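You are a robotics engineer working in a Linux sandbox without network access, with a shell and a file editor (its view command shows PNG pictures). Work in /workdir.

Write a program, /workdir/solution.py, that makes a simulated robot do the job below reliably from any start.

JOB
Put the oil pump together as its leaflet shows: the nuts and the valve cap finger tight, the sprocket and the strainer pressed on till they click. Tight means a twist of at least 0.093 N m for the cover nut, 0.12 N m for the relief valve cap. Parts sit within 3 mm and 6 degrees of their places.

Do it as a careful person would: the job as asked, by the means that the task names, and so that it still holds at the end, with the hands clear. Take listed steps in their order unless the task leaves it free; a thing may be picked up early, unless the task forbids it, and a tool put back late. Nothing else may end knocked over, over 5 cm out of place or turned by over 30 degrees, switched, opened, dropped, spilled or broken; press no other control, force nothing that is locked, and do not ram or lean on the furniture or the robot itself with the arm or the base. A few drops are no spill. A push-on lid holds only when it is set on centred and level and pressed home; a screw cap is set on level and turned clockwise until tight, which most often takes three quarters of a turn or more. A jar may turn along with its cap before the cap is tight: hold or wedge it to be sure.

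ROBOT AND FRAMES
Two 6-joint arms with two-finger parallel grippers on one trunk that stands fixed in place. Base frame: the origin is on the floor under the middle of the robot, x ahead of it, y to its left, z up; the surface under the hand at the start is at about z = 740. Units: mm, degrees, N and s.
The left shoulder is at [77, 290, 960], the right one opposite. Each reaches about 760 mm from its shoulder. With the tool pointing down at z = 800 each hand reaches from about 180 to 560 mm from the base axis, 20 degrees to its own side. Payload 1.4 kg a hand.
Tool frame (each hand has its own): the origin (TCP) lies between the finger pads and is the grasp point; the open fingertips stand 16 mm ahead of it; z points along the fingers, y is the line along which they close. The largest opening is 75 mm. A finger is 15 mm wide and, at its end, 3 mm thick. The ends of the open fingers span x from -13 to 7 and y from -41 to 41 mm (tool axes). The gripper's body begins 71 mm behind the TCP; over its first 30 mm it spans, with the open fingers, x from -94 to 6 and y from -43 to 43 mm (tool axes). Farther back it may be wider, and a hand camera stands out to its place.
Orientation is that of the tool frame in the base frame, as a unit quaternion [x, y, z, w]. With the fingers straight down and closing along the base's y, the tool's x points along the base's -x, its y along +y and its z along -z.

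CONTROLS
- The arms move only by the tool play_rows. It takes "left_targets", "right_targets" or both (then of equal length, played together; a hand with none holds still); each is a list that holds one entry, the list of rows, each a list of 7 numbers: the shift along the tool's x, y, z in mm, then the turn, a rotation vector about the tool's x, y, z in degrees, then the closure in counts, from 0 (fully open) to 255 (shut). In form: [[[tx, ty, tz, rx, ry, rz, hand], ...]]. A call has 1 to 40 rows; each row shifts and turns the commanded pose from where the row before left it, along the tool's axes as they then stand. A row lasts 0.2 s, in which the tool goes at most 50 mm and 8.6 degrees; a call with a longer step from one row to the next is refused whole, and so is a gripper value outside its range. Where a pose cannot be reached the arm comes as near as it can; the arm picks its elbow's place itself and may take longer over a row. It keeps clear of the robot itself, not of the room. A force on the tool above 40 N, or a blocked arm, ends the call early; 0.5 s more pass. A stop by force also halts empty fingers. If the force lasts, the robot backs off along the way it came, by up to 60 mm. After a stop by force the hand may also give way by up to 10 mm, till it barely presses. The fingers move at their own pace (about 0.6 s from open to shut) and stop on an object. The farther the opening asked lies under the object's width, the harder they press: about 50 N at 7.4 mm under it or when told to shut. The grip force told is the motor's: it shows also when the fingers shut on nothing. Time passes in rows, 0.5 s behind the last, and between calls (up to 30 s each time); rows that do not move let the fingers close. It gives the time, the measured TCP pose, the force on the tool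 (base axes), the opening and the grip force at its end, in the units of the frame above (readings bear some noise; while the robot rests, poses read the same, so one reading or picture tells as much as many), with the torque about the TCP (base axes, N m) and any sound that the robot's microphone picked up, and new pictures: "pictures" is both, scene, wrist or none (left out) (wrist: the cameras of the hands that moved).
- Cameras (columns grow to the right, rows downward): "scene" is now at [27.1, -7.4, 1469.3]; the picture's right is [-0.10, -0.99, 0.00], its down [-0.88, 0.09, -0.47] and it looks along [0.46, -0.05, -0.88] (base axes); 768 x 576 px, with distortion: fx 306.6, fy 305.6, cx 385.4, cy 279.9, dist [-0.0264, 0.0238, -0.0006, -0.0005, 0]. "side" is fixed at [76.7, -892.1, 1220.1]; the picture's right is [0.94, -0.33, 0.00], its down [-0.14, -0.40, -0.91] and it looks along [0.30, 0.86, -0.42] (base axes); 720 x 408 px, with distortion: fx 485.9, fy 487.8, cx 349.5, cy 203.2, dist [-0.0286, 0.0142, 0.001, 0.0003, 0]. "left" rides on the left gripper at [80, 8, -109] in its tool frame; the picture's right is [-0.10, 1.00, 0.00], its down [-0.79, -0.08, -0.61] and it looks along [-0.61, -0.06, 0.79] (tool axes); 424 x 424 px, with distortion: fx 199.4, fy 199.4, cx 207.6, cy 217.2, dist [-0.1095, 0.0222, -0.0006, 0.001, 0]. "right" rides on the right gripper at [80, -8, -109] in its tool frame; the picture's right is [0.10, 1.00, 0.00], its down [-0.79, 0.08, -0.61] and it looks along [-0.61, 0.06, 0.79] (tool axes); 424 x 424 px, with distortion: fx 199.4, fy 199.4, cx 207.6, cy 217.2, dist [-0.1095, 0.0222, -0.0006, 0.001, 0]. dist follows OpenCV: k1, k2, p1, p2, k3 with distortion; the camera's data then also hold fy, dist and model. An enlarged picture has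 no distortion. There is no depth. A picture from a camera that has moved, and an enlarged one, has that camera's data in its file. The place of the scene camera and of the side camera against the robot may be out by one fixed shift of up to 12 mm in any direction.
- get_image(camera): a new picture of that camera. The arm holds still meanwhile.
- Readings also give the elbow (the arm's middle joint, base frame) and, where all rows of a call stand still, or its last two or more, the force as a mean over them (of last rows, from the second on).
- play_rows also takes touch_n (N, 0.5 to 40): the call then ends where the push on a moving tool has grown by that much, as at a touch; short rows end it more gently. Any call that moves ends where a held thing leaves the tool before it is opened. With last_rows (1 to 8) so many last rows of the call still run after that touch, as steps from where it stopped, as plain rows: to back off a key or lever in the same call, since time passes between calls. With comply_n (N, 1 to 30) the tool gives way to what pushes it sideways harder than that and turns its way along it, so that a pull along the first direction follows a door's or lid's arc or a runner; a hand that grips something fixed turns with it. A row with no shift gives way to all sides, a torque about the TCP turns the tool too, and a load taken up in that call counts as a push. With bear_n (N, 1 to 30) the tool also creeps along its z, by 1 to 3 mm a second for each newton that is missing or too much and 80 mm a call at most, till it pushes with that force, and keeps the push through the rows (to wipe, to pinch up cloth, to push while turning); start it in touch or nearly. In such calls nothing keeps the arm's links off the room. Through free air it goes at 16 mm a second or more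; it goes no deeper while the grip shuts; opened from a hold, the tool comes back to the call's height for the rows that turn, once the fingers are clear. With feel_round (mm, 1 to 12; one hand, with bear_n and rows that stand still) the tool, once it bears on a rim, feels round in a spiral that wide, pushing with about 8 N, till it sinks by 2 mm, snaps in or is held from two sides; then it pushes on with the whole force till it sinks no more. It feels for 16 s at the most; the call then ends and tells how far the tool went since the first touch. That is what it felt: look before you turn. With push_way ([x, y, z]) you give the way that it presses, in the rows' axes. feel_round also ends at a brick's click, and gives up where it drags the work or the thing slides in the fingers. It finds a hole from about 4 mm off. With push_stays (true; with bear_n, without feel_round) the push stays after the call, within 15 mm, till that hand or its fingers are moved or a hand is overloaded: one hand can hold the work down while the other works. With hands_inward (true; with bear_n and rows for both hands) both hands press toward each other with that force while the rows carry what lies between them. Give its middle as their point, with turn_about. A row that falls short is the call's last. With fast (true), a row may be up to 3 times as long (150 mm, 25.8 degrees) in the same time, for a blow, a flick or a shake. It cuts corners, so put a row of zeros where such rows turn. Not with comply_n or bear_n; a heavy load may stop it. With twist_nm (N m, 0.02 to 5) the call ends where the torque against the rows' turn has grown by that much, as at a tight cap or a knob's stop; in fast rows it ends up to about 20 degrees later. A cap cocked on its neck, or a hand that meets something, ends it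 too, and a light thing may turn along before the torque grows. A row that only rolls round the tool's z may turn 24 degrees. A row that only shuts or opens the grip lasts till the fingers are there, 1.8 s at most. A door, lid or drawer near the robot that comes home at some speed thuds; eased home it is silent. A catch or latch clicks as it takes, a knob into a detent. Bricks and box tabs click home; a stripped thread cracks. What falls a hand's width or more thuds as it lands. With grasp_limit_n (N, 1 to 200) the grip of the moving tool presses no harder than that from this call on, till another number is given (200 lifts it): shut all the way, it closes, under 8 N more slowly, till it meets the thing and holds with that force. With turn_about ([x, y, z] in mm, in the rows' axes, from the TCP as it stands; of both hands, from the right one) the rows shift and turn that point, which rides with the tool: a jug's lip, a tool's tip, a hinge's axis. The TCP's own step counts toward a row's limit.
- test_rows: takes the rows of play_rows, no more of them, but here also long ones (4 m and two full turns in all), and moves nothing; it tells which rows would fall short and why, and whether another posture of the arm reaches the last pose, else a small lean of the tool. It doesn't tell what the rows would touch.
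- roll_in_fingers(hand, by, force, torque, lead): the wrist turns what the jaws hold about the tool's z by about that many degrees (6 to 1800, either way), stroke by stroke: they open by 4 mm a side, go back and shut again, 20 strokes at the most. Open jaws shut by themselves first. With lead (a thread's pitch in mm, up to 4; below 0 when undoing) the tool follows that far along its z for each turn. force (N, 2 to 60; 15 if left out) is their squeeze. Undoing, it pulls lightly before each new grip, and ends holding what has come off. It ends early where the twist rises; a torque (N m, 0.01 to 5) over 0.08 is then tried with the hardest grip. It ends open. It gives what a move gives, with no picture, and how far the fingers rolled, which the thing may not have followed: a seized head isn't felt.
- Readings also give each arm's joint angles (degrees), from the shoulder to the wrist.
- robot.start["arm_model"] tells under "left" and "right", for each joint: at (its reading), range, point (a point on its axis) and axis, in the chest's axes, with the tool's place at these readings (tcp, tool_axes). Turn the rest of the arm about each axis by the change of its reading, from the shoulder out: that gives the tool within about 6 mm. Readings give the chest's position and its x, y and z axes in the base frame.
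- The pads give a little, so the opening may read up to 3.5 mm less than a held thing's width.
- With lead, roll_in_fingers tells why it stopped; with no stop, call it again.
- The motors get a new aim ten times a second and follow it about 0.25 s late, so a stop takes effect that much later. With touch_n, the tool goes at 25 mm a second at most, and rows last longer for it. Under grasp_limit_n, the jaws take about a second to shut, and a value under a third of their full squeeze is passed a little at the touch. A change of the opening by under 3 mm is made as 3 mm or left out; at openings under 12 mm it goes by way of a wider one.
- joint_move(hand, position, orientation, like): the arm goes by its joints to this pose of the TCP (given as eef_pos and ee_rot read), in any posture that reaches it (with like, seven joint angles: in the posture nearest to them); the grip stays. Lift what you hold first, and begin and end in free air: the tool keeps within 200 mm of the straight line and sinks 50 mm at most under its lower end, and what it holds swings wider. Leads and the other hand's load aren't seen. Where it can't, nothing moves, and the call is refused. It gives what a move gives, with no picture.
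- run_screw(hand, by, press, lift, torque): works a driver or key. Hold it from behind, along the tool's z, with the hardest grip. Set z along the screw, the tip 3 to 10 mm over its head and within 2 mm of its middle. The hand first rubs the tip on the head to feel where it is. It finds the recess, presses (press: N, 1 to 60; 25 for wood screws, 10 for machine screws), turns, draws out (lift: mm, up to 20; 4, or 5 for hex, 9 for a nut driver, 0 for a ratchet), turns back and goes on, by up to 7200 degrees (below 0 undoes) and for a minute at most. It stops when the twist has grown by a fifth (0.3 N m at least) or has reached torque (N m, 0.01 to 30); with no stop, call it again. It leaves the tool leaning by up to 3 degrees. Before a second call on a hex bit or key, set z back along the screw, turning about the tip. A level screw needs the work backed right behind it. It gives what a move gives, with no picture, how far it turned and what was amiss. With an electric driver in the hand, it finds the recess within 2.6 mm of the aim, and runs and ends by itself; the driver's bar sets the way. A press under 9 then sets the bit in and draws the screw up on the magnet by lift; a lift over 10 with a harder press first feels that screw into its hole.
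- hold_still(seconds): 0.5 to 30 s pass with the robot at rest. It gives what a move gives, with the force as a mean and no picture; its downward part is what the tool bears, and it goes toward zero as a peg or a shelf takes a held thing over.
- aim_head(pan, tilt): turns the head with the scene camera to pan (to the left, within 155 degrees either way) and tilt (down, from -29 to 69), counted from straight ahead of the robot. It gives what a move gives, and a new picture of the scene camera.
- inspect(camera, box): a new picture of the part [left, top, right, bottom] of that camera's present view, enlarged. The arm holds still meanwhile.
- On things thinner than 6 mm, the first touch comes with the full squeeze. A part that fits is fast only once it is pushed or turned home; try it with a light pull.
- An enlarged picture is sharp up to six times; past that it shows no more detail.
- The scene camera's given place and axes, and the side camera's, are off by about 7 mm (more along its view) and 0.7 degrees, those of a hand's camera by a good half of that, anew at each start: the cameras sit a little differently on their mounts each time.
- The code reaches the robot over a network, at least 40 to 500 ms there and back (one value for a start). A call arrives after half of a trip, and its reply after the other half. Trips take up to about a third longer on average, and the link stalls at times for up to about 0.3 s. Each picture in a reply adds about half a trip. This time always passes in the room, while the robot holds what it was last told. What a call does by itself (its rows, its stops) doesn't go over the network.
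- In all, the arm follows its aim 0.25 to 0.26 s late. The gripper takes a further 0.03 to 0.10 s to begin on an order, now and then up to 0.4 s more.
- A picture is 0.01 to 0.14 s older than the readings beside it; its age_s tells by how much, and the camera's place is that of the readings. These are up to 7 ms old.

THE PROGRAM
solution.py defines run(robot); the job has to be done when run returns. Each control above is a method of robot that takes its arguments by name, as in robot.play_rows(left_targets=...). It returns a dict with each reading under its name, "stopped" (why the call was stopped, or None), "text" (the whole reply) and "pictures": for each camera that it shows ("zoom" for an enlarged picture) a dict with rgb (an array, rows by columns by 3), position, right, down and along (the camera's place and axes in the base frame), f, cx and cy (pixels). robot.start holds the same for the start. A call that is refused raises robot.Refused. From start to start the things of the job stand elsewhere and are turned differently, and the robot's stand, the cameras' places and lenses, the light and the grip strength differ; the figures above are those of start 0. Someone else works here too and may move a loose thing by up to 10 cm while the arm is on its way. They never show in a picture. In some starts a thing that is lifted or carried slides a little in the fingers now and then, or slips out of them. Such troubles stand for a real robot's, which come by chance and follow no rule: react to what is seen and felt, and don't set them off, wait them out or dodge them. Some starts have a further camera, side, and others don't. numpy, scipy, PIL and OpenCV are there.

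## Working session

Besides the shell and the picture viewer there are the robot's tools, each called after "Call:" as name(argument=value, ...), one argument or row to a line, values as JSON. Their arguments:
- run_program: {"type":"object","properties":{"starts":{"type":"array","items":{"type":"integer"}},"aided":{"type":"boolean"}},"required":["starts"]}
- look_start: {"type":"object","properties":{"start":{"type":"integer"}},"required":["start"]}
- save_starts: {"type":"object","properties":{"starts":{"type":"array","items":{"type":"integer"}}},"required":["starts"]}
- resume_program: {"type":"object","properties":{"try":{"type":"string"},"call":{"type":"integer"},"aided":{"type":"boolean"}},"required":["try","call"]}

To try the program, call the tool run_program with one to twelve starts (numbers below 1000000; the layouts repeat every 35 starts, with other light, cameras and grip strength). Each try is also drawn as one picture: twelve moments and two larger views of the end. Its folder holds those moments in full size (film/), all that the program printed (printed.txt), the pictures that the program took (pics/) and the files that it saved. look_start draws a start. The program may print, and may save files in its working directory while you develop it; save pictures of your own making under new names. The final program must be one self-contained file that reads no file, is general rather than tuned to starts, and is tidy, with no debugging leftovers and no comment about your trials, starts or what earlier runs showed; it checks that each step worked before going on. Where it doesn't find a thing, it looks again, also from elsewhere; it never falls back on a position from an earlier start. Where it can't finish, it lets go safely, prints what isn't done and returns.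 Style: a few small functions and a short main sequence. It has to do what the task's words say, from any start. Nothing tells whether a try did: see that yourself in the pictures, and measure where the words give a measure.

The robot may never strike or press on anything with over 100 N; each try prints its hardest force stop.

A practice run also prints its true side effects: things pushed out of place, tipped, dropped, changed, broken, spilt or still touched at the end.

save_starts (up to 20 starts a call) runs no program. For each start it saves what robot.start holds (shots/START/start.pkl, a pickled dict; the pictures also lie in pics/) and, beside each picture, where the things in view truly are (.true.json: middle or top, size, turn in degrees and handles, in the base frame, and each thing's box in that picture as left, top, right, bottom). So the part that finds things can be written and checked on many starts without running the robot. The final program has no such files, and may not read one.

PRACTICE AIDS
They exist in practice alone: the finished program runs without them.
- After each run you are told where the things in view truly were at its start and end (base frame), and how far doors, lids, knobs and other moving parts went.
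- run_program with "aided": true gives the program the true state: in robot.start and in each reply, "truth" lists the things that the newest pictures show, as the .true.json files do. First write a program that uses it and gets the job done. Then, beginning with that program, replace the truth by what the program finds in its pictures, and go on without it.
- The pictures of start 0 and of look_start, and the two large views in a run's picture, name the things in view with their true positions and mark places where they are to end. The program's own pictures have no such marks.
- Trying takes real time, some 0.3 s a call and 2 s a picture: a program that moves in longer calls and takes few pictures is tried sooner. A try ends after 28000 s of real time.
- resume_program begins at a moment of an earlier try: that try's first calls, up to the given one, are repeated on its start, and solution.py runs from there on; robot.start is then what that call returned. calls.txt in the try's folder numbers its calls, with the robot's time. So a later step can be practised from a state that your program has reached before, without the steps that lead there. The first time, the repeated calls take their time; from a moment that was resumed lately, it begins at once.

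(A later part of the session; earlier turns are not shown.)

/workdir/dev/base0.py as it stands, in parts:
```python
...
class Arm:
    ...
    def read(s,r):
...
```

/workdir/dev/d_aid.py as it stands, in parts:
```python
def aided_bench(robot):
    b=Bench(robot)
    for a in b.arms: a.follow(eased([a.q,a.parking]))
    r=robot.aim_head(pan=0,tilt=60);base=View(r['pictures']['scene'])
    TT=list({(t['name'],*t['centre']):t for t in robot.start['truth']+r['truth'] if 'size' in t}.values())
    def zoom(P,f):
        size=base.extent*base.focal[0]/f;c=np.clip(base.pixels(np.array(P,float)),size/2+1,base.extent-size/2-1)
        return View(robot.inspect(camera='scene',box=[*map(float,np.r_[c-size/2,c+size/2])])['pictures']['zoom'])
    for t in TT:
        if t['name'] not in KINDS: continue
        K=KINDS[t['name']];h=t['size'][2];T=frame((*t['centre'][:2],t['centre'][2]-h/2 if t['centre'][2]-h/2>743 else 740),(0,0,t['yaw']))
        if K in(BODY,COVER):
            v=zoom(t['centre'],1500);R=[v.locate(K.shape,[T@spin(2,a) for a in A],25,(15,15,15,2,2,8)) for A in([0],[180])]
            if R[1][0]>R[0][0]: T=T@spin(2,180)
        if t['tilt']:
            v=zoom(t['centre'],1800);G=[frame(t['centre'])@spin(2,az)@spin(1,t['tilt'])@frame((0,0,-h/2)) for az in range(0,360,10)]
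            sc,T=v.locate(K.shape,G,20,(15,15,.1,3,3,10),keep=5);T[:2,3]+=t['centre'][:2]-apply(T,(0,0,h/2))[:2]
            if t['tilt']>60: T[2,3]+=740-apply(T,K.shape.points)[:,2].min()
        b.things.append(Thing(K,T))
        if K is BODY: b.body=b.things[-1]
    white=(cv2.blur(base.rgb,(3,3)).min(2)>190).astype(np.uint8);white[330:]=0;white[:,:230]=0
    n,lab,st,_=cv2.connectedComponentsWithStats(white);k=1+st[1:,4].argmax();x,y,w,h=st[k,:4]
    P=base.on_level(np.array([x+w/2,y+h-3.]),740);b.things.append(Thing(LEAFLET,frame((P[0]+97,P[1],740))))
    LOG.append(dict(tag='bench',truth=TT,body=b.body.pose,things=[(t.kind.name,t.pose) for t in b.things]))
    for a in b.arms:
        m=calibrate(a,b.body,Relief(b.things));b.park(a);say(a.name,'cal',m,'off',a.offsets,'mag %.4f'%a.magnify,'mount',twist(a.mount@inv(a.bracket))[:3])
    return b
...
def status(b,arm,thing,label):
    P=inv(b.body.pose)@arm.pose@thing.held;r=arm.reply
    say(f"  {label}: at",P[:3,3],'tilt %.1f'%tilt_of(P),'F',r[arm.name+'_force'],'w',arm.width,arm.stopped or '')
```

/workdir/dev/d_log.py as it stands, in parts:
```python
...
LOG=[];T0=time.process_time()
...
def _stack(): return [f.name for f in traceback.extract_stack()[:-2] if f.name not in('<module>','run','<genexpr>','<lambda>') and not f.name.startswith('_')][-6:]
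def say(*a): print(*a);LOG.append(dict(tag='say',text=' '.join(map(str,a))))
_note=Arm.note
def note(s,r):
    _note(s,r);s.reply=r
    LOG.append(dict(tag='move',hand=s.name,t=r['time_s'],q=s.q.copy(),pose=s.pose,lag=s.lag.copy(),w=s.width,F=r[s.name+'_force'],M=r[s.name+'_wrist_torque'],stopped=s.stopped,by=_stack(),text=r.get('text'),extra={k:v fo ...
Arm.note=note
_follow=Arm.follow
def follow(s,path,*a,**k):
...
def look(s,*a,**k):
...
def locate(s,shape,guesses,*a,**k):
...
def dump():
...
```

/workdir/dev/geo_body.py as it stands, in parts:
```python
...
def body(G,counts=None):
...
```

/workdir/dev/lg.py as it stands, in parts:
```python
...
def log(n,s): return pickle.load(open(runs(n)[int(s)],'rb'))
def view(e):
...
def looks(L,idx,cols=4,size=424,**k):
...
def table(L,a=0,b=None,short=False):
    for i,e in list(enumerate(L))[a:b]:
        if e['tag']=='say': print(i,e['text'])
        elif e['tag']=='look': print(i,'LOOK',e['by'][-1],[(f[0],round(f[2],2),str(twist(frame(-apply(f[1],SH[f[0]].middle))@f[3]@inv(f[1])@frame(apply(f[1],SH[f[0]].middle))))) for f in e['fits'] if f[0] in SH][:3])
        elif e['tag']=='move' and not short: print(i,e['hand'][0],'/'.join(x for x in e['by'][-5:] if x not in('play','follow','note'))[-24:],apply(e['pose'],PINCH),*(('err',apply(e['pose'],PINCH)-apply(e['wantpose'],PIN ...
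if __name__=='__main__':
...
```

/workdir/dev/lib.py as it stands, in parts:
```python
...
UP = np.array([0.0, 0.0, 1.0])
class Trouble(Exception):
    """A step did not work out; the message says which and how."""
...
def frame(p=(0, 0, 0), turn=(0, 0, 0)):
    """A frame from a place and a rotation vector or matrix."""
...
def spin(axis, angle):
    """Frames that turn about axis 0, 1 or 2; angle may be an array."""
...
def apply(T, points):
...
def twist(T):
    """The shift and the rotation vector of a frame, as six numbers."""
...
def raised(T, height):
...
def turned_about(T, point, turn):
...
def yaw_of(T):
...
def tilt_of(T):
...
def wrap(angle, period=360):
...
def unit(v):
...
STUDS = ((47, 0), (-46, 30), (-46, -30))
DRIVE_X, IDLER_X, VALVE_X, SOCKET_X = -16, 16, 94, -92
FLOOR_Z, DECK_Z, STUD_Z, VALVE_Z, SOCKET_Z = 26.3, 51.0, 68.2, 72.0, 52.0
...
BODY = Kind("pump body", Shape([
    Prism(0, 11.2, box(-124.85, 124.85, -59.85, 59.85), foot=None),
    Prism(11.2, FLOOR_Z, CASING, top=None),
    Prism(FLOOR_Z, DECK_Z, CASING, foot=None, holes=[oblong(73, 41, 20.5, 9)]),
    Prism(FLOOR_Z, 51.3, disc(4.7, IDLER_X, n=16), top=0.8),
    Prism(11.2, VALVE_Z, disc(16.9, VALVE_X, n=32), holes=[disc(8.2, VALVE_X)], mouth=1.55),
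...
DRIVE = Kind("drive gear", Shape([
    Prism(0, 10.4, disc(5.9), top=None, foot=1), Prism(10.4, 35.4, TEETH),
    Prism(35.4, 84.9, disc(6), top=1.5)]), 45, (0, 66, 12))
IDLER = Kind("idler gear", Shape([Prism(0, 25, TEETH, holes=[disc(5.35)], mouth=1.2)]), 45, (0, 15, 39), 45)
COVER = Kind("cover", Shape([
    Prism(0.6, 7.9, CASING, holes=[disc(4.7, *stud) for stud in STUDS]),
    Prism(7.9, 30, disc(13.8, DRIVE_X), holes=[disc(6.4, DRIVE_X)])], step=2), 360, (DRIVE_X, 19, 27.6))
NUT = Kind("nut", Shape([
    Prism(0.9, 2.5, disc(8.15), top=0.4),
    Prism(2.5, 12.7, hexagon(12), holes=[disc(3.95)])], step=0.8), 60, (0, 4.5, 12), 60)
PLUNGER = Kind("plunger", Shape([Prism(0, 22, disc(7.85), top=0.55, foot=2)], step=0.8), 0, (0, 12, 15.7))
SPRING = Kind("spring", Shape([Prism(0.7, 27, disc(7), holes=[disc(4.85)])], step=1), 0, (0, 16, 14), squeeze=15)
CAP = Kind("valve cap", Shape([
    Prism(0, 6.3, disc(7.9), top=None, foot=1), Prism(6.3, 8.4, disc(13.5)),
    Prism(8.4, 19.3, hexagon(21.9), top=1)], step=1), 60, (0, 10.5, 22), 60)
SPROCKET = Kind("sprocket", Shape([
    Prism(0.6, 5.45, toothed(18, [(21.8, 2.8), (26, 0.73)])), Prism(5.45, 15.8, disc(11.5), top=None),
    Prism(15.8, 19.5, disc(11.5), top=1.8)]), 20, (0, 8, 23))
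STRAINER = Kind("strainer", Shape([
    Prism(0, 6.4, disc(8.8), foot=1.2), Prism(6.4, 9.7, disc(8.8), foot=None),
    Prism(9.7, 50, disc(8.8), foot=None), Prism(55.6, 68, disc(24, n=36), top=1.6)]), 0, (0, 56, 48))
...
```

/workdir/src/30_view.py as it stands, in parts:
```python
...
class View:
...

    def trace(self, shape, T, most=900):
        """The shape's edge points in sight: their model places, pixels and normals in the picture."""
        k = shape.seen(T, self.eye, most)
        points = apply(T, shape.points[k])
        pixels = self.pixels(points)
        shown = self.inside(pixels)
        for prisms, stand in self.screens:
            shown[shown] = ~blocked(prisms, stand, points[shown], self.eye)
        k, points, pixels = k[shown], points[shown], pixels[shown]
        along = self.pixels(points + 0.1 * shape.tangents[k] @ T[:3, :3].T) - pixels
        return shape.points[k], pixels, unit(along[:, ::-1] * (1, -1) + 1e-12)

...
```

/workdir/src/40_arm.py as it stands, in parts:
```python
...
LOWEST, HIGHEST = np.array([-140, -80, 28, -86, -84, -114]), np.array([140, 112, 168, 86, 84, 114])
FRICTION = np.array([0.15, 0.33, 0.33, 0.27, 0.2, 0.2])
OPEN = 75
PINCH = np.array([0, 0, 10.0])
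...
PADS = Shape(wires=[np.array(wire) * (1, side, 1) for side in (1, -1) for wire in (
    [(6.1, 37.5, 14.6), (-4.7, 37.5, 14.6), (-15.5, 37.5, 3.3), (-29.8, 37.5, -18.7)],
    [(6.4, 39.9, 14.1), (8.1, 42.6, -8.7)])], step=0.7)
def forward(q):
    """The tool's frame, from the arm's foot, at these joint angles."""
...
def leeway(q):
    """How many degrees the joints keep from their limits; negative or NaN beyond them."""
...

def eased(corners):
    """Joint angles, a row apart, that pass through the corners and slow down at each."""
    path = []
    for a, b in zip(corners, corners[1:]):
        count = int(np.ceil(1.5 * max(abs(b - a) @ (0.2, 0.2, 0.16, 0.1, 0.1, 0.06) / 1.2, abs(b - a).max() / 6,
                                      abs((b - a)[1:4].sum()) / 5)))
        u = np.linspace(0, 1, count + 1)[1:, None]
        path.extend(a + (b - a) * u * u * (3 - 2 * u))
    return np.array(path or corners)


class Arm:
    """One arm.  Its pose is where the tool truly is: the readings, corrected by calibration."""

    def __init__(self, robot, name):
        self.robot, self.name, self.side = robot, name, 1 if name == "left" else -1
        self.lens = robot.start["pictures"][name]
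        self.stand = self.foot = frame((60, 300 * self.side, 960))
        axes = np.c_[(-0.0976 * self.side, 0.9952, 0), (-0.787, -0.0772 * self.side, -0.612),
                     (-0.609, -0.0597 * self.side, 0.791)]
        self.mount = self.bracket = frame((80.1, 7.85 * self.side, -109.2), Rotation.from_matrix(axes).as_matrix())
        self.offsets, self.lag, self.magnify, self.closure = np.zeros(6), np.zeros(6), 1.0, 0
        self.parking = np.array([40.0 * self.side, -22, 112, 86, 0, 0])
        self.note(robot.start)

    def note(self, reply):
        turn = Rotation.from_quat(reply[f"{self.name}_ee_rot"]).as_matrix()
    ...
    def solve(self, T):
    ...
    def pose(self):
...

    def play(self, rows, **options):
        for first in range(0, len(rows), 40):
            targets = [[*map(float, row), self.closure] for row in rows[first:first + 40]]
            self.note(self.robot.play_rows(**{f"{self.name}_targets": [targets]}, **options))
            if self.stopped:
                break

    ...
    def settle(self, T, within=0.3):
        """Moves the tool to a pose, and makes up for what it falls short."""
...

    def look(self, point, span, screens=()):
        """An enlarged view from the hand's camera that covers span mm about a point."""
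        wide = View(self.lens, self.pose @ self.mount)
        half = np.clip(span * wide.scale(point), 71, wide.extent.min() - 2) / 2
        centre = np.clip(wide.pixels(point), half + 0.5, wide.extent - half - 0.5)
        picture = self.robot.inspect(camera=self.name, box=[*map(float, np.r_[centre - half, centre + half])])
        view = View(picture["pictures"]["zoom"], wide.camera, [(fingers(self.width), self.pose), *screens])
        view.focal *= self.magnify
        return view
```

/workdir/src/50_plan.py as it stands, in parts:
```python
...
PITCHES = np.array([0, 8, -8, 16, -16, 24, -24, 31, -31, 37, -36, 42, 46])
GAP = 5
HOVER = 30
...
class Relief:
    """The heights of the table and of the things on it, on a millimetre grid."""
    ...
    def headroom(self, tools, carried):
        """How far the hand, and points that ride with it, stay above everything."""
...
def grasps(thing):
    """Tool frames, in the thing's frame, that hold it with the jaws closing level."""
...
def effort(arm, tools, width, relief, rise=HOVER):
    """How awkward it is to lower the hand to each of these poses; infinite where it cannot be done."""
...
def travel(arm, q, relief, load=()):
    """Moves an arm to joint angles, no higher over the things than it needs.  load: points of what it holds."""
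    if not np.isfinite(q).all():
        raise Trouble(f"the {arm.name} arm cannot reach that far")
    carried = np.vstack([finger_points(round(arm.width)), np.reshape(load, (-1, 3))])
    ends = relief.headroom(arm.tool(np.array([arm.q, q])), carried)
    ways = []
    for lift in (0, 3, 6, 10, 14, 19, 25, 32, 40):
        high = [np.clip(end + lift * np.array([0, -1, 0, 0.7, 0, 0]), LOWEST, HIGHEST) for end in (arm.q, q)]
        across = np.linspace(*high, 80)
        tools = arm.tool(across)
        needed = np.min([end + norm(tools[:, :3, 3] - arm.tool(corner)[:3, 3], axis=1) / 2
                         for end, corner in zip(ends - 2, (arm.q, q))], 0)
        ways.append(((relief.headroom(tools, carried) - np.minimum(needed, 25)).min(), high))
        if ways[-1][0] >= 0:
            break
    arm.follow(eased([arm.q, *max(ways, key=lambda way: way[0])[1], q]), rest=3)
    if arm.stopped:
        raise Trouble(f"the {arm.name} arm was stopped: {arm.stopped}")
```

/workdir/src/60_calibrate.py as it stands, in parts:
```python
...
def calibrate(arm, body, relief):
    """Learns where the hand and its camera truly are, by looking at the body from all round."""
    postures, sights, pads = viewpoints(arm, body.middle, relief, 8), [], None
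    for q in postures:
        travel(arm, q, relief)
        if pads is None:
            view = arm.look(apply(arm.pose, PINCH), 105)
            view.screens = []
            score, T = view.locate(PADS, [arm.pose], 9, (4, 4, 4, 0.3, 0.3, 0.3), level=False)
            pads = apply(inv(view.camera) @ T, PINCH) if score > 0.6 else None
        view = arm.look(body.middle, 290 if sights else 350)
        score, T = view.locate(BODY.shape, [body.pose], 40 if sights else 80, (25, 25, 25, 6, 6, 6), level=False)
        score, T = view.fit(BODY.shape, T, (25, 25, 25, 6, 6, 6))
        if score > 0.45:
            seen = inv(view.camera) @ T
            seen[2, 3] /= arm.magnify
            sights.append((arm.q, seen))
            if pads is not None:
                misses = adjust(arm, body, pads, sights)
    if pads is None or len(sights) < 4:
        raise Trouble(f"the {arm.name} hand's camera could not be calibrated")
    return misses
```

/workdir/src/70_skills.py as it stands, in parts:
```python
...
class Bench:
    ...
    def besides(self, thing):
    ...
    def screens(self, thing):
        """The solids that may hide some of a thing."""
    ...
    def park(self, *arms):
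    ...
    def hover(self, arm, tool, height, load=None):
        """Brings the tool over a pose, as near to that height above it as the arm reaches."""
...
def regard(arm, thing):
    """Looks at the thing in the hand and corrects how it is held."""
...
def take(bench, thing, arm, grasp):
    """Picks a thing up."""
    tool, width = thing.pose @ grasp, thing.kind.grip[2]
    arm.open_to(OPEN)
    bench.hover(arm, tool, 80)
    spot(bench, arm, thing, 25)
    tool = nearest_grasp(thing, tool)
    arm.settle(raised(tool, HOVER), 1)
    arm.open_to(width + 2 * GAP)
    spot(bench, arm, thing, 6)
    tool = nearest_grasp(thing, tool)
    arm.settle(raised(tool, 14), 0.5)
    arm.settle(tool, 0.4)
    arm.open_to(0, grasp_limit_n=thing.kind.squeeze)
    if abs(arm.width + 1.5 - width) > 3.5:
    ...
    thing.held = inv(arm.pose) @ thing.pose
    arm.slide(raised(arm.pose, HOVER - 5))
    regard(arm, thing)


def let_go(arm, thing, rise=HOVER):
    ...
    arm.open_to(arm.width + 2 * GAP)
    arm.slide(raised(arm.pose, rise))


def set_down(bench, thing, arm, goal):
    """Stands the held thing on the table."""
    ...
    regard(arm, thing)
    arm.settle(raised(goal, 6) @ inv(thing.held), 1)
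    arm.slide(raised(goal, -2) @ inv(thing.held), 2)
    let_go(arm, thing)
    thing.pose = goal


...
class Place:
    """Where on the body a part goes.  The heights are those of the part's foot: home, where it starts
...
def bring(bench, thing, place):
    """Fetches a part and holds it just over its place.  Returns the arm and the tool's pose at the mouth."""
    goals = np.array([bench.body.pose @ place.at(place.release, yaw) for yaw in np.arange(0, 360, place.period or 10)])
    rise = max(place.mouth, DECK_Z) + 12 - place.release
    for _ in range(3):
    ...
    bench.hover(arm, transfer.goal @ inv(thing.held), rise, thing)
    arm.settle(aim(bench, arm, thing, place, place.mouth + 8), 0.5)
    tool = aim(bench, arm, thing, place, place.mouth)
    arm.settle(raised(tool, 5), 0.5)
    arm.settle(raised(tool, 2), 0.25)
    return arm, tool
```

Call:
run_program(
  starts=[19,8],
  aided=true,
)

```text
start 19: the program ran to its end; ended at 365 s after 252 calls; force stops 0; side effects: none; picture: runs/013_start19/film.png
truly, at the start (base frame, mm): oil pump body middle [431.0, -23.0, 776.0], turned -88.0 degrees; drive gear middle [561.0, 221.0, 782.0], turned 157.0 degrees; idler gear middle [397.0, 395.0, 753.0], turned 108.0 degrees; pump cover middle [354.0, 258.0, 755.0], turned -80.0 degrees; relief plunger middle [538.0, -275.0, 751.0], turned 105.0 degrees; relief spring middle [578.0, -405.0, 754.0], turned -60.0 degrees; cover nut middle [235.0, -49.0, 746.0], turned -141.0 degrees; cover nut middle [578.0, -214.0, 746.0], turned -117.0 degrees; cover nut middle [373.0, -301.0, 746.0], turned 20.0 degrees; drive sprocket middle [555.0, -41.0, 750.0], turned 175.0 degrees; relief valve cap middle [358.0, -264.0, 749.0], turned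 28.0 degrees; pickup strainer middle [327.0, -183.0, 757.0], turned 73.0 degrees; gear board middle [474.0, 275.0, 749.0], turned -85.0 degrees; valve board middle [477.0, -320.0, 752.0], turned -90.0 degrees
truly, at the end (base frame, mm): oil pump body middle [431.0, -23.0, 776.0], turned -88.0 degrees; drive gear middle [561.0, 221.0, 782.0], turned 157.0 degrees; idler gear middle [397.0, 395.0, 753.0], turned 108.0 degrees; pump cover middle [354.0, 258.0, 755.0], turned -80.0 degrees; relief plunger middle [538.0, -275.0, 751.0], turned 105.0 degrees; relief spring middle [578.0, -405.0, 754.0], turned -60.0 degrees; cover nut middle [235.0, -49.0, 746.0], turned -141.0 degrees; cover nut middle [578.0, -214.0, 746.0], turned -117.0 degrees; cover nut middle [373.0, -301.0, 746.0], turned 20.0 degrees; drive sprocket middle [555.0, -41.0, 750.0], turned 175.0 degrees; relief valve cap middle [358.0, -264.0, 749.0], turned 28.0 degrees; pickup strainer middle [327.0, -183.0, 757.0], turned 73.0 degrees; gear board middle [474.0, 275.0, 749.0], turned -85.0 degrees; valve board middle [477.0, -320.0, 752.0], turned -90.0 degrees; oil pump leaflet middle [755.0, -126.0, 873.0], turned -85.0 degrees

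start 8: the program ran to its end; ended at 354 s after 252 calls; force stops 0; side effects: none; picture: runs/013_start8/film.png
truly, at the start (base frame, mm): oil pump body middle [402.0, 15.0, 776.0], turned -159.0 degrees; drive gear middle [255.0, 308.0, 782.0], turned -55.0 degrees; idler gear middle [335.0, 221.0, 753.0], turned 18.0 degrees; pump cover middle [215.0, 196.0, 755.0], turned 176.0 degrees; relief plunger middle [315.0, -332.0, 748.0], turned -92.0 degrees; relief spring middle [289.0, -199.0, 754.0], turned -145.0 degrees; cover nut middle [227.0, -92.0, 746.0], turned -60.0 degrees; cover nut middle [566.0, -65.0, 746.0], turned 155.0 degrees; cover nut middle [349.0, -192.0, 746.0], turned -25.0 degrees; drive sprocket middle [396.0, 404.0, 750.0], turned 29.0 degrees; relief valve cap middle [222.0, -372.0, 749.0], turned -174.0 degrees; pickup strainer middle [424.0, -166.0, 757.0], turned 63.0 degrees; valve board middle [383.0, -359.0, 752.0], turned -81.0 degrees; gear board middle [424.0, 256.0, 749.0], turned -88.0 degrees
truly, at the end (base frame, mm): oil pump body middle [402.0, 15.0, 776.0], turned -159.0 degrees; drive gear middle [255.0, 308.0, 782.0], turned -55.0 degrees; idler gear middle [335.0, 221.0, 753.0], turned 18.0 degrees; pump cover middle [215.0, 196.0, 755.0], turned 176.0 degrees; relief plunger middle [315.0, -332.0, 748.0], turned -92.0 degrees; relief spring middle [289.0, -199.0, 754.0], turned -145.0 degrees; cover nut middle [227.0, -92.0, 746.0], turned -60.0 degrees; cover nut middle [566.0, -65.0, 746.0], turned 155.0 degrees; cover nut middle [349.0, -192.0, 746.0], turned -25.0 degrees; drive sprocket middle [396.0, 404.0, 750.0], turned 29.0 degrees; relief valve cap middle [222.0, -372.0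, 749.0], turned -174.0 degrees; pickup strainer middle [424.0, -166.0, 757.0], turned 63.0 degrees; gear board middle [424.0, 256.0, 749.0], turned -88.0 degrees; valve board middle [383.0, -359.0, 752.0], turned -81.0 degrees
```

```bash
cd /workdir/dev; python3 - <<'E'
from lg import *
np.set_printoptions(precision=2)
O=log(13,19)+log(13,8)
for v in 'ABCD':
    E=np.array([o[2] for o in O if o[0]==v]);print(v);print(np.sqrt((E**2).mean(0)).T,'mean',E[:,-3:].mean((0,1)),'max',abs(E[:,-3:]).max((0,1)),'rot',np.sqrt((np.array([o[3] for o in O if o[0]==v])**2).mean(0)))
np.set_printoptions(precision=1)
for o in O[:12]: print(o[0],round(o[1]),o[2][:,0],o[2][:,1])
E
```

```text
A
[[0.67 0.42 0.37 0.52 0.49 0.6  0.5 ]
 [0.7  0.45 0.4  0.29 0.22 0.23 0.27]
 [0.89 0.81 0.66 0.61 0.6  0.71 0.6 ]] mean [-0.03 -0.02 -0.07] max [1.36 0.52 1.7 ] rot [0.24 0.22 0.13]
B
[[0.53 0.59 0.48 0.72 0.54 0.68 0.92]
 [0.54 0.36 0.34 0.35 0.31 0.35 0.38]
 [1.36 0.89 0.64 0.52 0.86 0.9  0.38]] mean [-0.04  0.03 -0.17] max [1.9  1.09 2.  ] rot [0.22 0.37 0.18]
C
[[0.61 0.6  0.68 0.61 0.8  0.67 0.98]
 [0.56 0.99 0.9  0.96 1.   1.   0.94]
 [1.26 0.91 0.85 0.87 0.68 1.21 1.06]] mean [-0.13 -0.05 -0.07] max [2.46 1.85 2.3 ] rot [0.24 0.27 0.26]
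D
[[0.5  0.71 0.62 0.75 0.69 0.95 0.93]
 [0.58 0.39 0.49 0.65 0.45 0.51 0.29]
 [1.23 0.59 0.96 0.62 0.9  1.   1.3 ]] mean [ 0.01 -0.01 -0.  ] max [2.95 1.02 2.8 ] rot [0.42 0.44 0.13]
A 351 [ 1.3 -0.1 -0.1 -0.6  0.1  0.4  0.4] [-0.3  0.1  0.5  0.6  0.5  0.2  0.4]
B 351 [ 0.4 -0.5 -0.4  0.3 -0.2 -0.2 -0.4] [-0.1  0.2 -0.4 -0.3 -0.2 -0.   0.2]
C 351 [-0.3  0.5 -0.4 -0.9  1.2  0.9 -1.3] [-0.1  1.3 -0.4  0.7 -1.1  0.7 -0.8]
D 351 [-0.4  0.8 -1.7  1.  -0.9 -0.6  0.7] [ 0.5 -0.2 -0.1 -0.4  0.3 -0.2  0.3]
A 361 [ 0.2  0.3 -0.1  0.5 -0.8 -0.6 -0.2] [-0.1 -0.2 -0.2  0.2 -0.   0.1  0.1]
B 361 [ 1.  -0.8  0.6 -0.6  0.2  0.2  0.6] [-0.3 -0.1  0.1 -0.  -0.1 -0.3  0.1]
C 361 [-0.9  0.   0.3  0.6 -1.5 -0.1  1. ] [ 0.1 -0.3  1.5 -0.6  1.7 -1.8 -0. ]
D 361 [ 0.4  0.5  0.2  0.9 -1.7  2.4 -0.9] [-0.1  0.4 -0.  -0.  -0.8  0.4  0.1]
A 388 [-0.5  0.3 -0.6 -0.2  0.1  0.5  0.4] [ 0.  -0.7  0.2 -0.2 -0.4  0.   0.2]
B 388 [ 0.5  0.4 -0.5 -0.3 -0.4  0.1  1.4] [ 0.3 -0.2  0.1 -0.2  0.1  0.1 -0.1]
C 388 [ 0.1  0.  -0.2 -0.3 -0.5 -0.1  0. ] [-0.5  1.4 -0.8  1.  -0.8  0.6 -1. ]
D 388 [-0.1 -1.  -0.   0.6 -0.6 -0.5  0.1] [-0.2  0.4 -0.2  0.1  0.1  0.1 -0. ]
```

```bash
cd /workdir/dev; python3 - <<'E'
from lg import *
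L=[e for s in (13,8,19) for e in log(11,s) if e['tag']=='look' and e['fits'][0][0]=='pads']
L=[L[i] for i in (0,3,8,9,12,17,18)]+[e for e in log(11,19)[55:] if e['tag']=='look'][:8]
looks(L,range(len(L)),5,380)
E
```

```text
(no output)
```

View /workdir/dev/v.png

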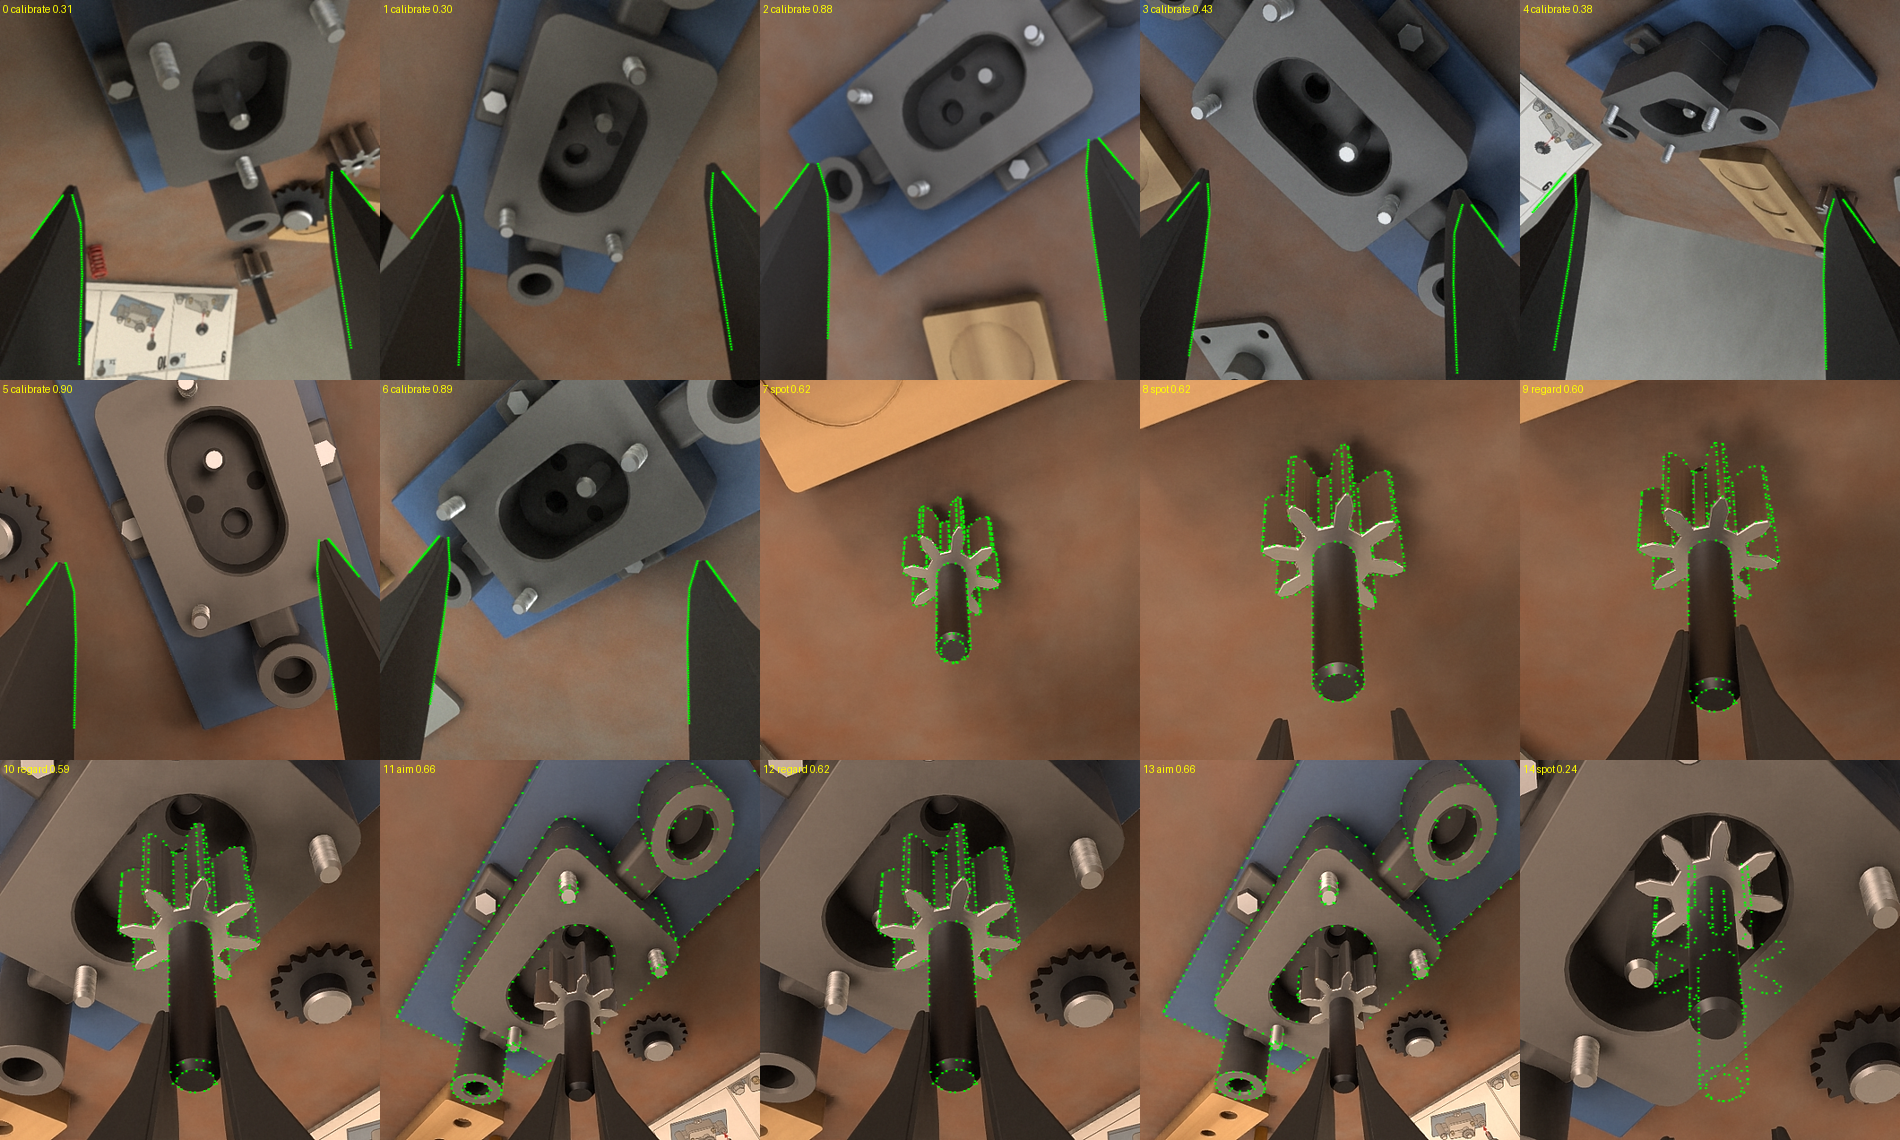

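```bash
cd /workdir; python3 - <<'E'
p='/workdir/src/40_arm.py';s=open(p).read()
a=s.index("    def play(self");b=s.index("    def look(self")
s=s[:a]+'''    def play(self, frames=(), rest=1, **options):
        """Takes the commanded pose through frames, given from the arm's stand, a row each."""
        if not np.isfinite(frames).all():
            raise Trouble(f"the {self.name} arm cannot reach that far")
        frames = [self.aim, *frames]
        rows = [twist(inv(a) @ b) for a, b in zip(frames, frames[1:])] + [np.zeros(6)] * rest
        for first in range(0, len(rows), 40):
            targets = [[*map(float, row), self.closure] for row in rows[first:first + 40]]
            self.note(self.robot.play_rows(**{f"{self.name}_targets": [targets]}, **options))
            if self.stopped:
                break
        self.aim = forward(self.q) if self.stopped or "bear_n" in options else frames[-1]

    def slide(self, T, step=8.0, **options):
        """Moves the command by the way from where the tool is to a pose, which also makes up for friction."""
        want, now = forward(self.solve(T)), forward(self.q)
        if not np.isfinite(want).all():
            raise Trouble(f"the {self.name} arm cannot reach that far")
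        shift = apply(want, PINCH) - apply(now, PINCH)
        turn = twist(want @ inv(now))[3:]
        turn *= norm(turn) > 0.7
        count = 2 + int(max(norm(shift) / step, norm(turn) / 5))
        self.play([frame(u * shift) @ turned_about(self.aim, apply(self.aim, PINCH), u * turn)
                   for u in np.arange(1, count + 1) / count], **options)

    def sink(self, depth, step=3.0, **options):
        self.slide(raised(self.pose, -depth), step, **options)

    def descend(self, T, heights, within=0.5):
        """Lowers the tool over a pose by stations, and stays at the last until it is well centred."""
        for height in heights:
            self.slide(raised(T, height))
        for _ in range(3):
            if self.stopped or norm((apply(self.pose, PINCH) - apply(T, PINCH))[:2]) < within:
                break
            self.slide(raised(T, heights[-1]))

    def bear(self, force, frames=(), rest=3, **options):
        """Pushes straight down."""
        self.play(frames, rest, bear_n=force, push_way=[*map(float, -self.pose[2, :3])], **options)

    def open_to(self, width, **options):
        self.closure = int(np.clip(round(255 * (1 - width / OPEN)), 0, 255))
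        self.play(**options)

'''+s[b:]
s=s.replace("FRICTION = np.array([0.15, 0.33, 0.33, 0.27, 0.2, 0.2])\n","")
s=s.replace("self.offsets, self.lag, self.magnify, self.closure = np.zeros(6), np.zeros(6), 1.0, 0","self.offsets, self.magnify, self.closure = np.zeros(6), 1.0, 0")
s=s.replace("        self.note(robot.start)\n","        self.note(robot.start)\n        self.aim = forward(self.q)\n")
a=s.index("def eased");b=s.index("class Arm")
s=s[:a]+'''def eased(corners):
    """The tool's frames, a row apart, on a way through joint angles that slows down at each of them."""
    path = []
    for a, b in zip(corners, corners[1:]):
        fine = forward(np.linspace(a, b, 9))
        steps = np.array([twist(inv(A) @ B) for A, B in zip(fine, fine[1:])])
        count = int(np.ceil(8 * 1.25 * max(norm(steps[:, :3], axis=1).max() / 40, norm(steps[:, 3:], axis=1).max() / 8)))
        u = np.linspace(0, 1, count + 1)[1:, None]
        path.extend(forward(a + (b - a) * (u + u * u * (3 - 2 * u)) / 2))
    return path


'''+s[b:]
open(p,'w').write(s)
p='/workdir/src/50_plan.py';s=open(p).read()
s=s.replace("    arm.follow(eased([arm.q, *max(ways, key=lambda way: way[0])[1], q]), rest=3)","    way = eased([arm.q, *max(ways, key=lambda way: way[0])[1], q])\n    drift = twist(inv(forward(arm.q)) @ arm.aim)\n    fading = np.linspace(1, 0, len(way) + 1)[1:]\n    arm.play([T @ frame(u * drift[:3], u * drift[3:]) for T, u in zip(way, fading)], rest=2)")
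open(p,'w').write(s)
p='/workdir/src/60_calibrate.py';s=open(p).read()
s=s.replace("view.locate(PADS, [arm.pose], 9,","view.locate(PADS, view.depths(arm.pose, 12, 9), 9,")
s=s.replace("view.locate(BODY.shape, [body.pose], 40","view.locate(BODY.shape, view.depths(body.pose, 16, 5), 40")
open(p,'w').write(s)
p='/workdir/src/30_view.py';s=open(p).read()
s=s.replace("    def trace(self",'''    def depths(self, T, reach, count):
        """The frame, moved toward and away from the camera by up to reach mm."""
        return [frame(unit(T[:3, 3] - self.eye) * shift) @ T for shift in np.linspace(-reach, reach, count)]

    def trace(self''')
open(p,'w').write(s)
p='/workdir/src/70_skills.py';s=open(p).read()
s=s.replace("    arm.settle(raised(tool, HOVER), 1)\n    arm.open_to(width + 2 * GAP)\n","    arm.slide(raised(tool, HOVER), 12)\n    arm.open_to(width + 2 * GAP)\n")
s=s.replace("    arm.settle(raised(tool, 14), 0.5)\n    arm.settle(tool, 0.4)\n","    arm.descend(tool, (16, 4, 0), 0.8)\n")
s=s.replace("    arm.slide(raised(arm.pose, HOVER - 5))\n    regard(arm, thing)\n","    arm.sink(-HOVER, 8)\n    regard(arm, thing)\n")
s=s.replace("    arm.slide(raised(arm.pose, rise))\n","    arm.sink(-rise, 8)\n")
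s=s.replace("    arm.settle(raised(goal, 6) @ inv(thing.held), 1)\n    arm.slide(raised(goal, -2) @ inv(thing.held), 2)\n","    arm.descend(goal @ inv(thing.held), (6,), 2)\n    arm.slide(raised(goal, -3) @ inv(thing.held), 2)\n")
s=s.replace("    arm.settle(aim(bench, arm, thing, place, place.mouth + 8), 0.5)\n","    arm.descend(aim(bench, arm, thing, place, place.mouth), (12, 8), 1)\n")
s=s.replace("    arm.settle(raised(tool, 5), 0.5)\n    arm.settle(raised(tool, 2), 0.25)\n","    arm.descend(tool, (5, 3, 1.5), 0.45)\n")
s=s.replace("max(place.mouth, DECK_Z) + 12 - place.release","max(place.mouth, DECK_Z) + 20 - place.release")
s+='''def stroke_range(bench, thing):
    """The arm, grasp and range of turns about the thing's axis that suit screwing best."""
    held, step = grasps(thing)[:len(PITCHES)], 10
    tools = thing.pose @ spin(2, np.arange(0, 360, step))[:, None] @ held
    relief, best = Relief(bench.besides(thing)), (np.inf,)
    for arm, length in product(bench.arms, (60, 120, 180)):
        costs = effort(arm, tools, thing.kind.grip[2], relief, 20)
        costs = np.max([np.roll(costs, -k, 0) for k in range(length // step + 1)], 0) + 400 / length
        end, pitch = np.unravel_index(costs.argmin(), costs.shape)
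        if costs.min() < best[0]:
            best = costs.min(), arm, tools[end, pitch], length
    if best[0] == np.inf:
        raise Trouble(f"no way was found to turn the {thing.kind.name}")
    return best[1:]


def swing(arm, axis, angle, step=8, drop=0):
    """Commanded frames that turn the tool about the upright line through a point."""
    now, count = forward(arm.q), int(np.ceil(abs(angle) / step))
    tools = np.array([raised(turned_about(arm.pose, axis, (0, 0, angle * u)), -drop * u) for u in np.arange(1, count + 1) / count])
    frames = forward(arm.solve(tools))
    lean = frame(turn=arm.aim[:3, :3] @ now[:3, :3].T)
    for T in frames:
        T[:3, :3], T[:3, 3] = lean[:3, :3] @ T[:3, :3], T[:3, 3] + arm.aim[:3, 3] - now[:3, 3]
    return frames


'''
open(p,'w').write(s)
p='/workdir/dev/d_log.py';s=open(p).read()
a=s.index("_follow=");b=s.index("_look=")
s=s[:a]+'''_play=Arm.play
def play(s,frames=(),*a,**k):
    aim=frames[-1] if len(frames) else s.aim
    _play(s,frames,*a,**k);LOG[-1]['aim']=aim;LOG[-1]['opt']=k
Arm.play=play
_slide=Arm.slide
def slide(s,T,*a,**k):
    _slide(s,T,*a,**k);LOG[-1]['wantpose']=T
Arm.slide=slide
'''+s[b:]
s=s.replace("lag=s.lag.copy(),","").replace("not k.startswith(('left_','right_','chest','head'))","not k.startswith(('left','right','chest','head','stopped'))")
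open(p,'w').write(s)
p='/workdir/dev/lg.py';s=open(p).read()
s=s.replace(",np.round(100*(e['q']-e['want'])).astype(int)) if 'want' in e",") if 'wantpose' in e").replace("'F',np.array(e['F']),","'F',np.array(e['F']),'Mz',e['M'][2],")
open(p,'w').write(s)
p='/workdir/dev/d_aid.py';s=open(p).read()
s=s.replace("a.follow(eased([a.q,a.parking]))","a.play(eased([a.q,a.parking]))")
s=s.replace("""'F',r[arm.name+'_force'],'w',arm.width,arm.stopped or '')""","""'yaw %.0f'%yaw_of(P),'F',r[arm.name+'_force'],'Mz',r[arm.name+'_wrist_torque'][2],'w',arm.width,(arm.stopped or '')[:110],LOG[-1].get('extra') or '')""")
s=s.replace("def say(*a): print(*a);","def say(*a): ")
open(p,'w').write(s)
E
sed -i 's/def say(\*a): print(\*a);/def say(*a): /' dev/d_log.py
cat > dev/d_e1.py <<'E'
def put(b,place):
    t=first(b,place.kind)
    arm,tool=bring(b,t,place);say(t.kind.name,arm.name);status(b,arm,t,'over')
    depth=lambda:tool[2,3]-arm.pose[2,3]
    arm.sink(1.5+6);status(b,arm,t,'try')
    if depth()<2.5 and t.kind not in(NUT,CAP): arm.bear(6,feel_round=3);status(b,arm,t,'feel')
    if t.kind in(DRIVE,COVER,IDLER,PLUNGER,SPRING):
        for _ in range(8):
            left=place.mouth-place.release-depth()+(3 if place.home==place.release else 0)
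            if left<1: break
            z=depth();arm.sink(min(left,12));status(b,arm,t,'down')
            if depth()-z<2:
                if left>6: arm.bear(6,feel_round=3);status(b,arm,t,'feel')
                else: break
    if t.kind in(SPROCKET,STRAINER):
        for _ in range(8):
            arm.sink(5);status(b,arm,t,'press')
            if arm.reply[arm.name+'_force'][2]>10: break
        for f in (12,20,30): arm.bear(f,rest=8);status(b,arm,t,f'bear{f}')
    if t.kind in(NUT,CAP):
        axis=apply(b.body.pose,(place.x,place.y,0))
        arm.bear(4);status(b,arm,t,'bear')
        if t.kind is CAP: arm.bear(10);status(b,arm,t,'bear10')
        ang=[a for a in range(10,130,10) if leeway(arm.solve(turned_about(arm.pose,axis,(0,0,-a))))>2 and Relief(b.besides(t)).headroom(turned_about(arm.pose,axis,(0,0,-a)),np.zeros((0,3)))>0]
        ang=[a for k,a in enumerate(ang) if a==10*k+10]
        if ang: arm.bear(4 if t.kind is NUT else 10,swing(arm,axis,-ang[-1]),1,twist_nm=.2);status(b,arm,t,f'turn {ang[-1]}')
    regard(arm,t);status(b,arm,t,'end')
    let_go(arm,t,35);yaw=yaw_of(inv(b.body.pose)@t.pose);z=t.pose[2,3]-740 if t.kind in(NUT,CAP,SPROCKET,STRAINER) else place.home
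    t.pose=b.body.pose@frame((place.x,place.y,z),(0,0,yaw));t.fitted=True
    v=arm.look(t.middle,t.kind.shape.size+20,b.screens(t));sc,P=v.locate(t.kind.shape,v.depths(t.pose,4,3),6,(2,2,4,1,1,8),level=False);say('  seen %.2f'%sc,twist(inv(b.body.pose)@P))
    if t.kind in(NUT,CAP):
        if sc>.35: t.pose=P
        arm,last,length=stroke_range(b,t);axis=t.pose[:3,3];w=t.kind.grip[2];say('  strokes',arm.name,length,'lean',round(180-tilt_of(last)))
        start=turned_about(last,axis,(0,0,length-wrap(yaw_of(last)*0,60)));off=(yaw_of(frame(turn=np.c_[last[:3,1],np.cross(UP,last[:3,1]),UP]))-90-yaw_of(t.pose))%60
        n=length-off if off>5 else length-off;start=turned_about(last,axis,(0,0,n))
        arm.open_to(w+12);b.hover(arm,start,25);arm.descend(start,(12,3,0),.8);total=0;stops=0
        for k in range(14):
            arm.open_to(0);t.held=inv(arm.pose)@t.pose;before=arm.pose
            if k==0 or t.kind is CAP and k<3: arm.bear(4 if t.kind is NUT else 10,swing(arm,axis,-n),1,twist_nm=.2)
            else: arm.play(swing(arm,axis,-n),twist_nm=.2)
            did=-twist(arm.pose@inv(before))[5];total+=did;status(b,arm,t,f'stroke {did:.0f} total {total:.0f}');stops+=bool(arm.stopped)
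            if stops==2 and t.kind is NUT and place.y>0:
                for _ in range(4): arm.play(swing(arm,axis,-5,2.5));status(b,arm,t,'over')
            t.pose=frame((*axis[:2],t.pose[2,3]),(0,0,yaw_of(arm.pose@t.held)));t.held=None;arm.open_to(w+12)
            if k%2==0 or stops:
                v=arm.look(t.middle,t.kind.shape.size+20,b.screens(t));sc,P=v.locate(t.kind.shape,v.depths(t.pose,2,3),4,(.5,.5,4,.5,.5,8),level=False);say('  seen %.2f'%sc,twist(inv(b.body.pose)@P),'exp yaw %.0f'%yaw_of(inv(b.body.pose)@t.pose))
                if sc>.35: last=raised(last,P[2,3]-t.pose[2,3]);t.pose=raised(t.pose,P[2,3]-t.pose[2,3])
            if stops==2: break
            at=twist(arm.pose@inv(last))[5];back=60*int((length+5-at)//60);n=at+back
            if back: arm.play(swing(arm,axis,back))
            arm.slide(turned_about(last,axis,(0,0,n)))
        arm.sink(-30,8)
    return t
def run(robot):
  try:
    b=aided_bench(robot);x=b.body.pose[0,3]
    D,I,C=Place(DRIVE,DRIVE_X,0,15.9,40.6,15.9),Place(IDLER,IDLER_X,0,26.3,51.3,38,45),Place(COVER,0,0,50.4,100.2,50.4,360)
    N=[Place(NUT,*s,57.4,67.3,62) for s in STUDS]
    P,S,V,K,R=Place(PLUNGER,VALVE_X,0,30,72,62),Place(SPRING,VALVE_X,0,50,71.3,57.5),Place(CAP,VALVE_X,0,65.7,74,66),Place(SPROCKET,DRIVE_X,0,85,100.2,85),Place(STRAINER,SOCKET_X,0,30,52,30)
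    for place in {402:[P,S,V,R],340:[R,P,S,V],431:[D,I,C,N[1]],460:[D,C,K,N[1]]}[round(x)]:
        if place is I: place.yaw=22.5-yaw_of(inv(b.body.pose)@t.pose)
        try: t=put(b,place)
        except Trouble as e:
            say('TROUBLE',e)
            for a in b.arms: a.open_to(min(a.width+10,75));a.sink(-30,8)
            for u in b.things: u.held=None
    b.park(*b.arms)
  except Trouble as e: say('TROUBLE',e)
  finally: dump()
E
python3 dev/build.py d_log.py d_aid.py d_e1.py; cd dev; python3 - <<'E'
from lg import *
for s in (13,8):
  for e in log(11,s):
    if e['tag']=='look' and e['fits'][0][0]=='pads':
        v=view(e);v.screens=[];print(round(v.locate(PADS, v.depths(e['pose'], 12, 9), 9, (4, 4, 4, 0.3, 0.3, 0.3), level=False)[0],2),end=' ')
E
```

```text
0.88 0.89 0.9 0.92 0.91 0.8 0.84 0.91 0.89 0.84 0.9 0.86 0.87 0.85 0.9 0.84 0.91 
```

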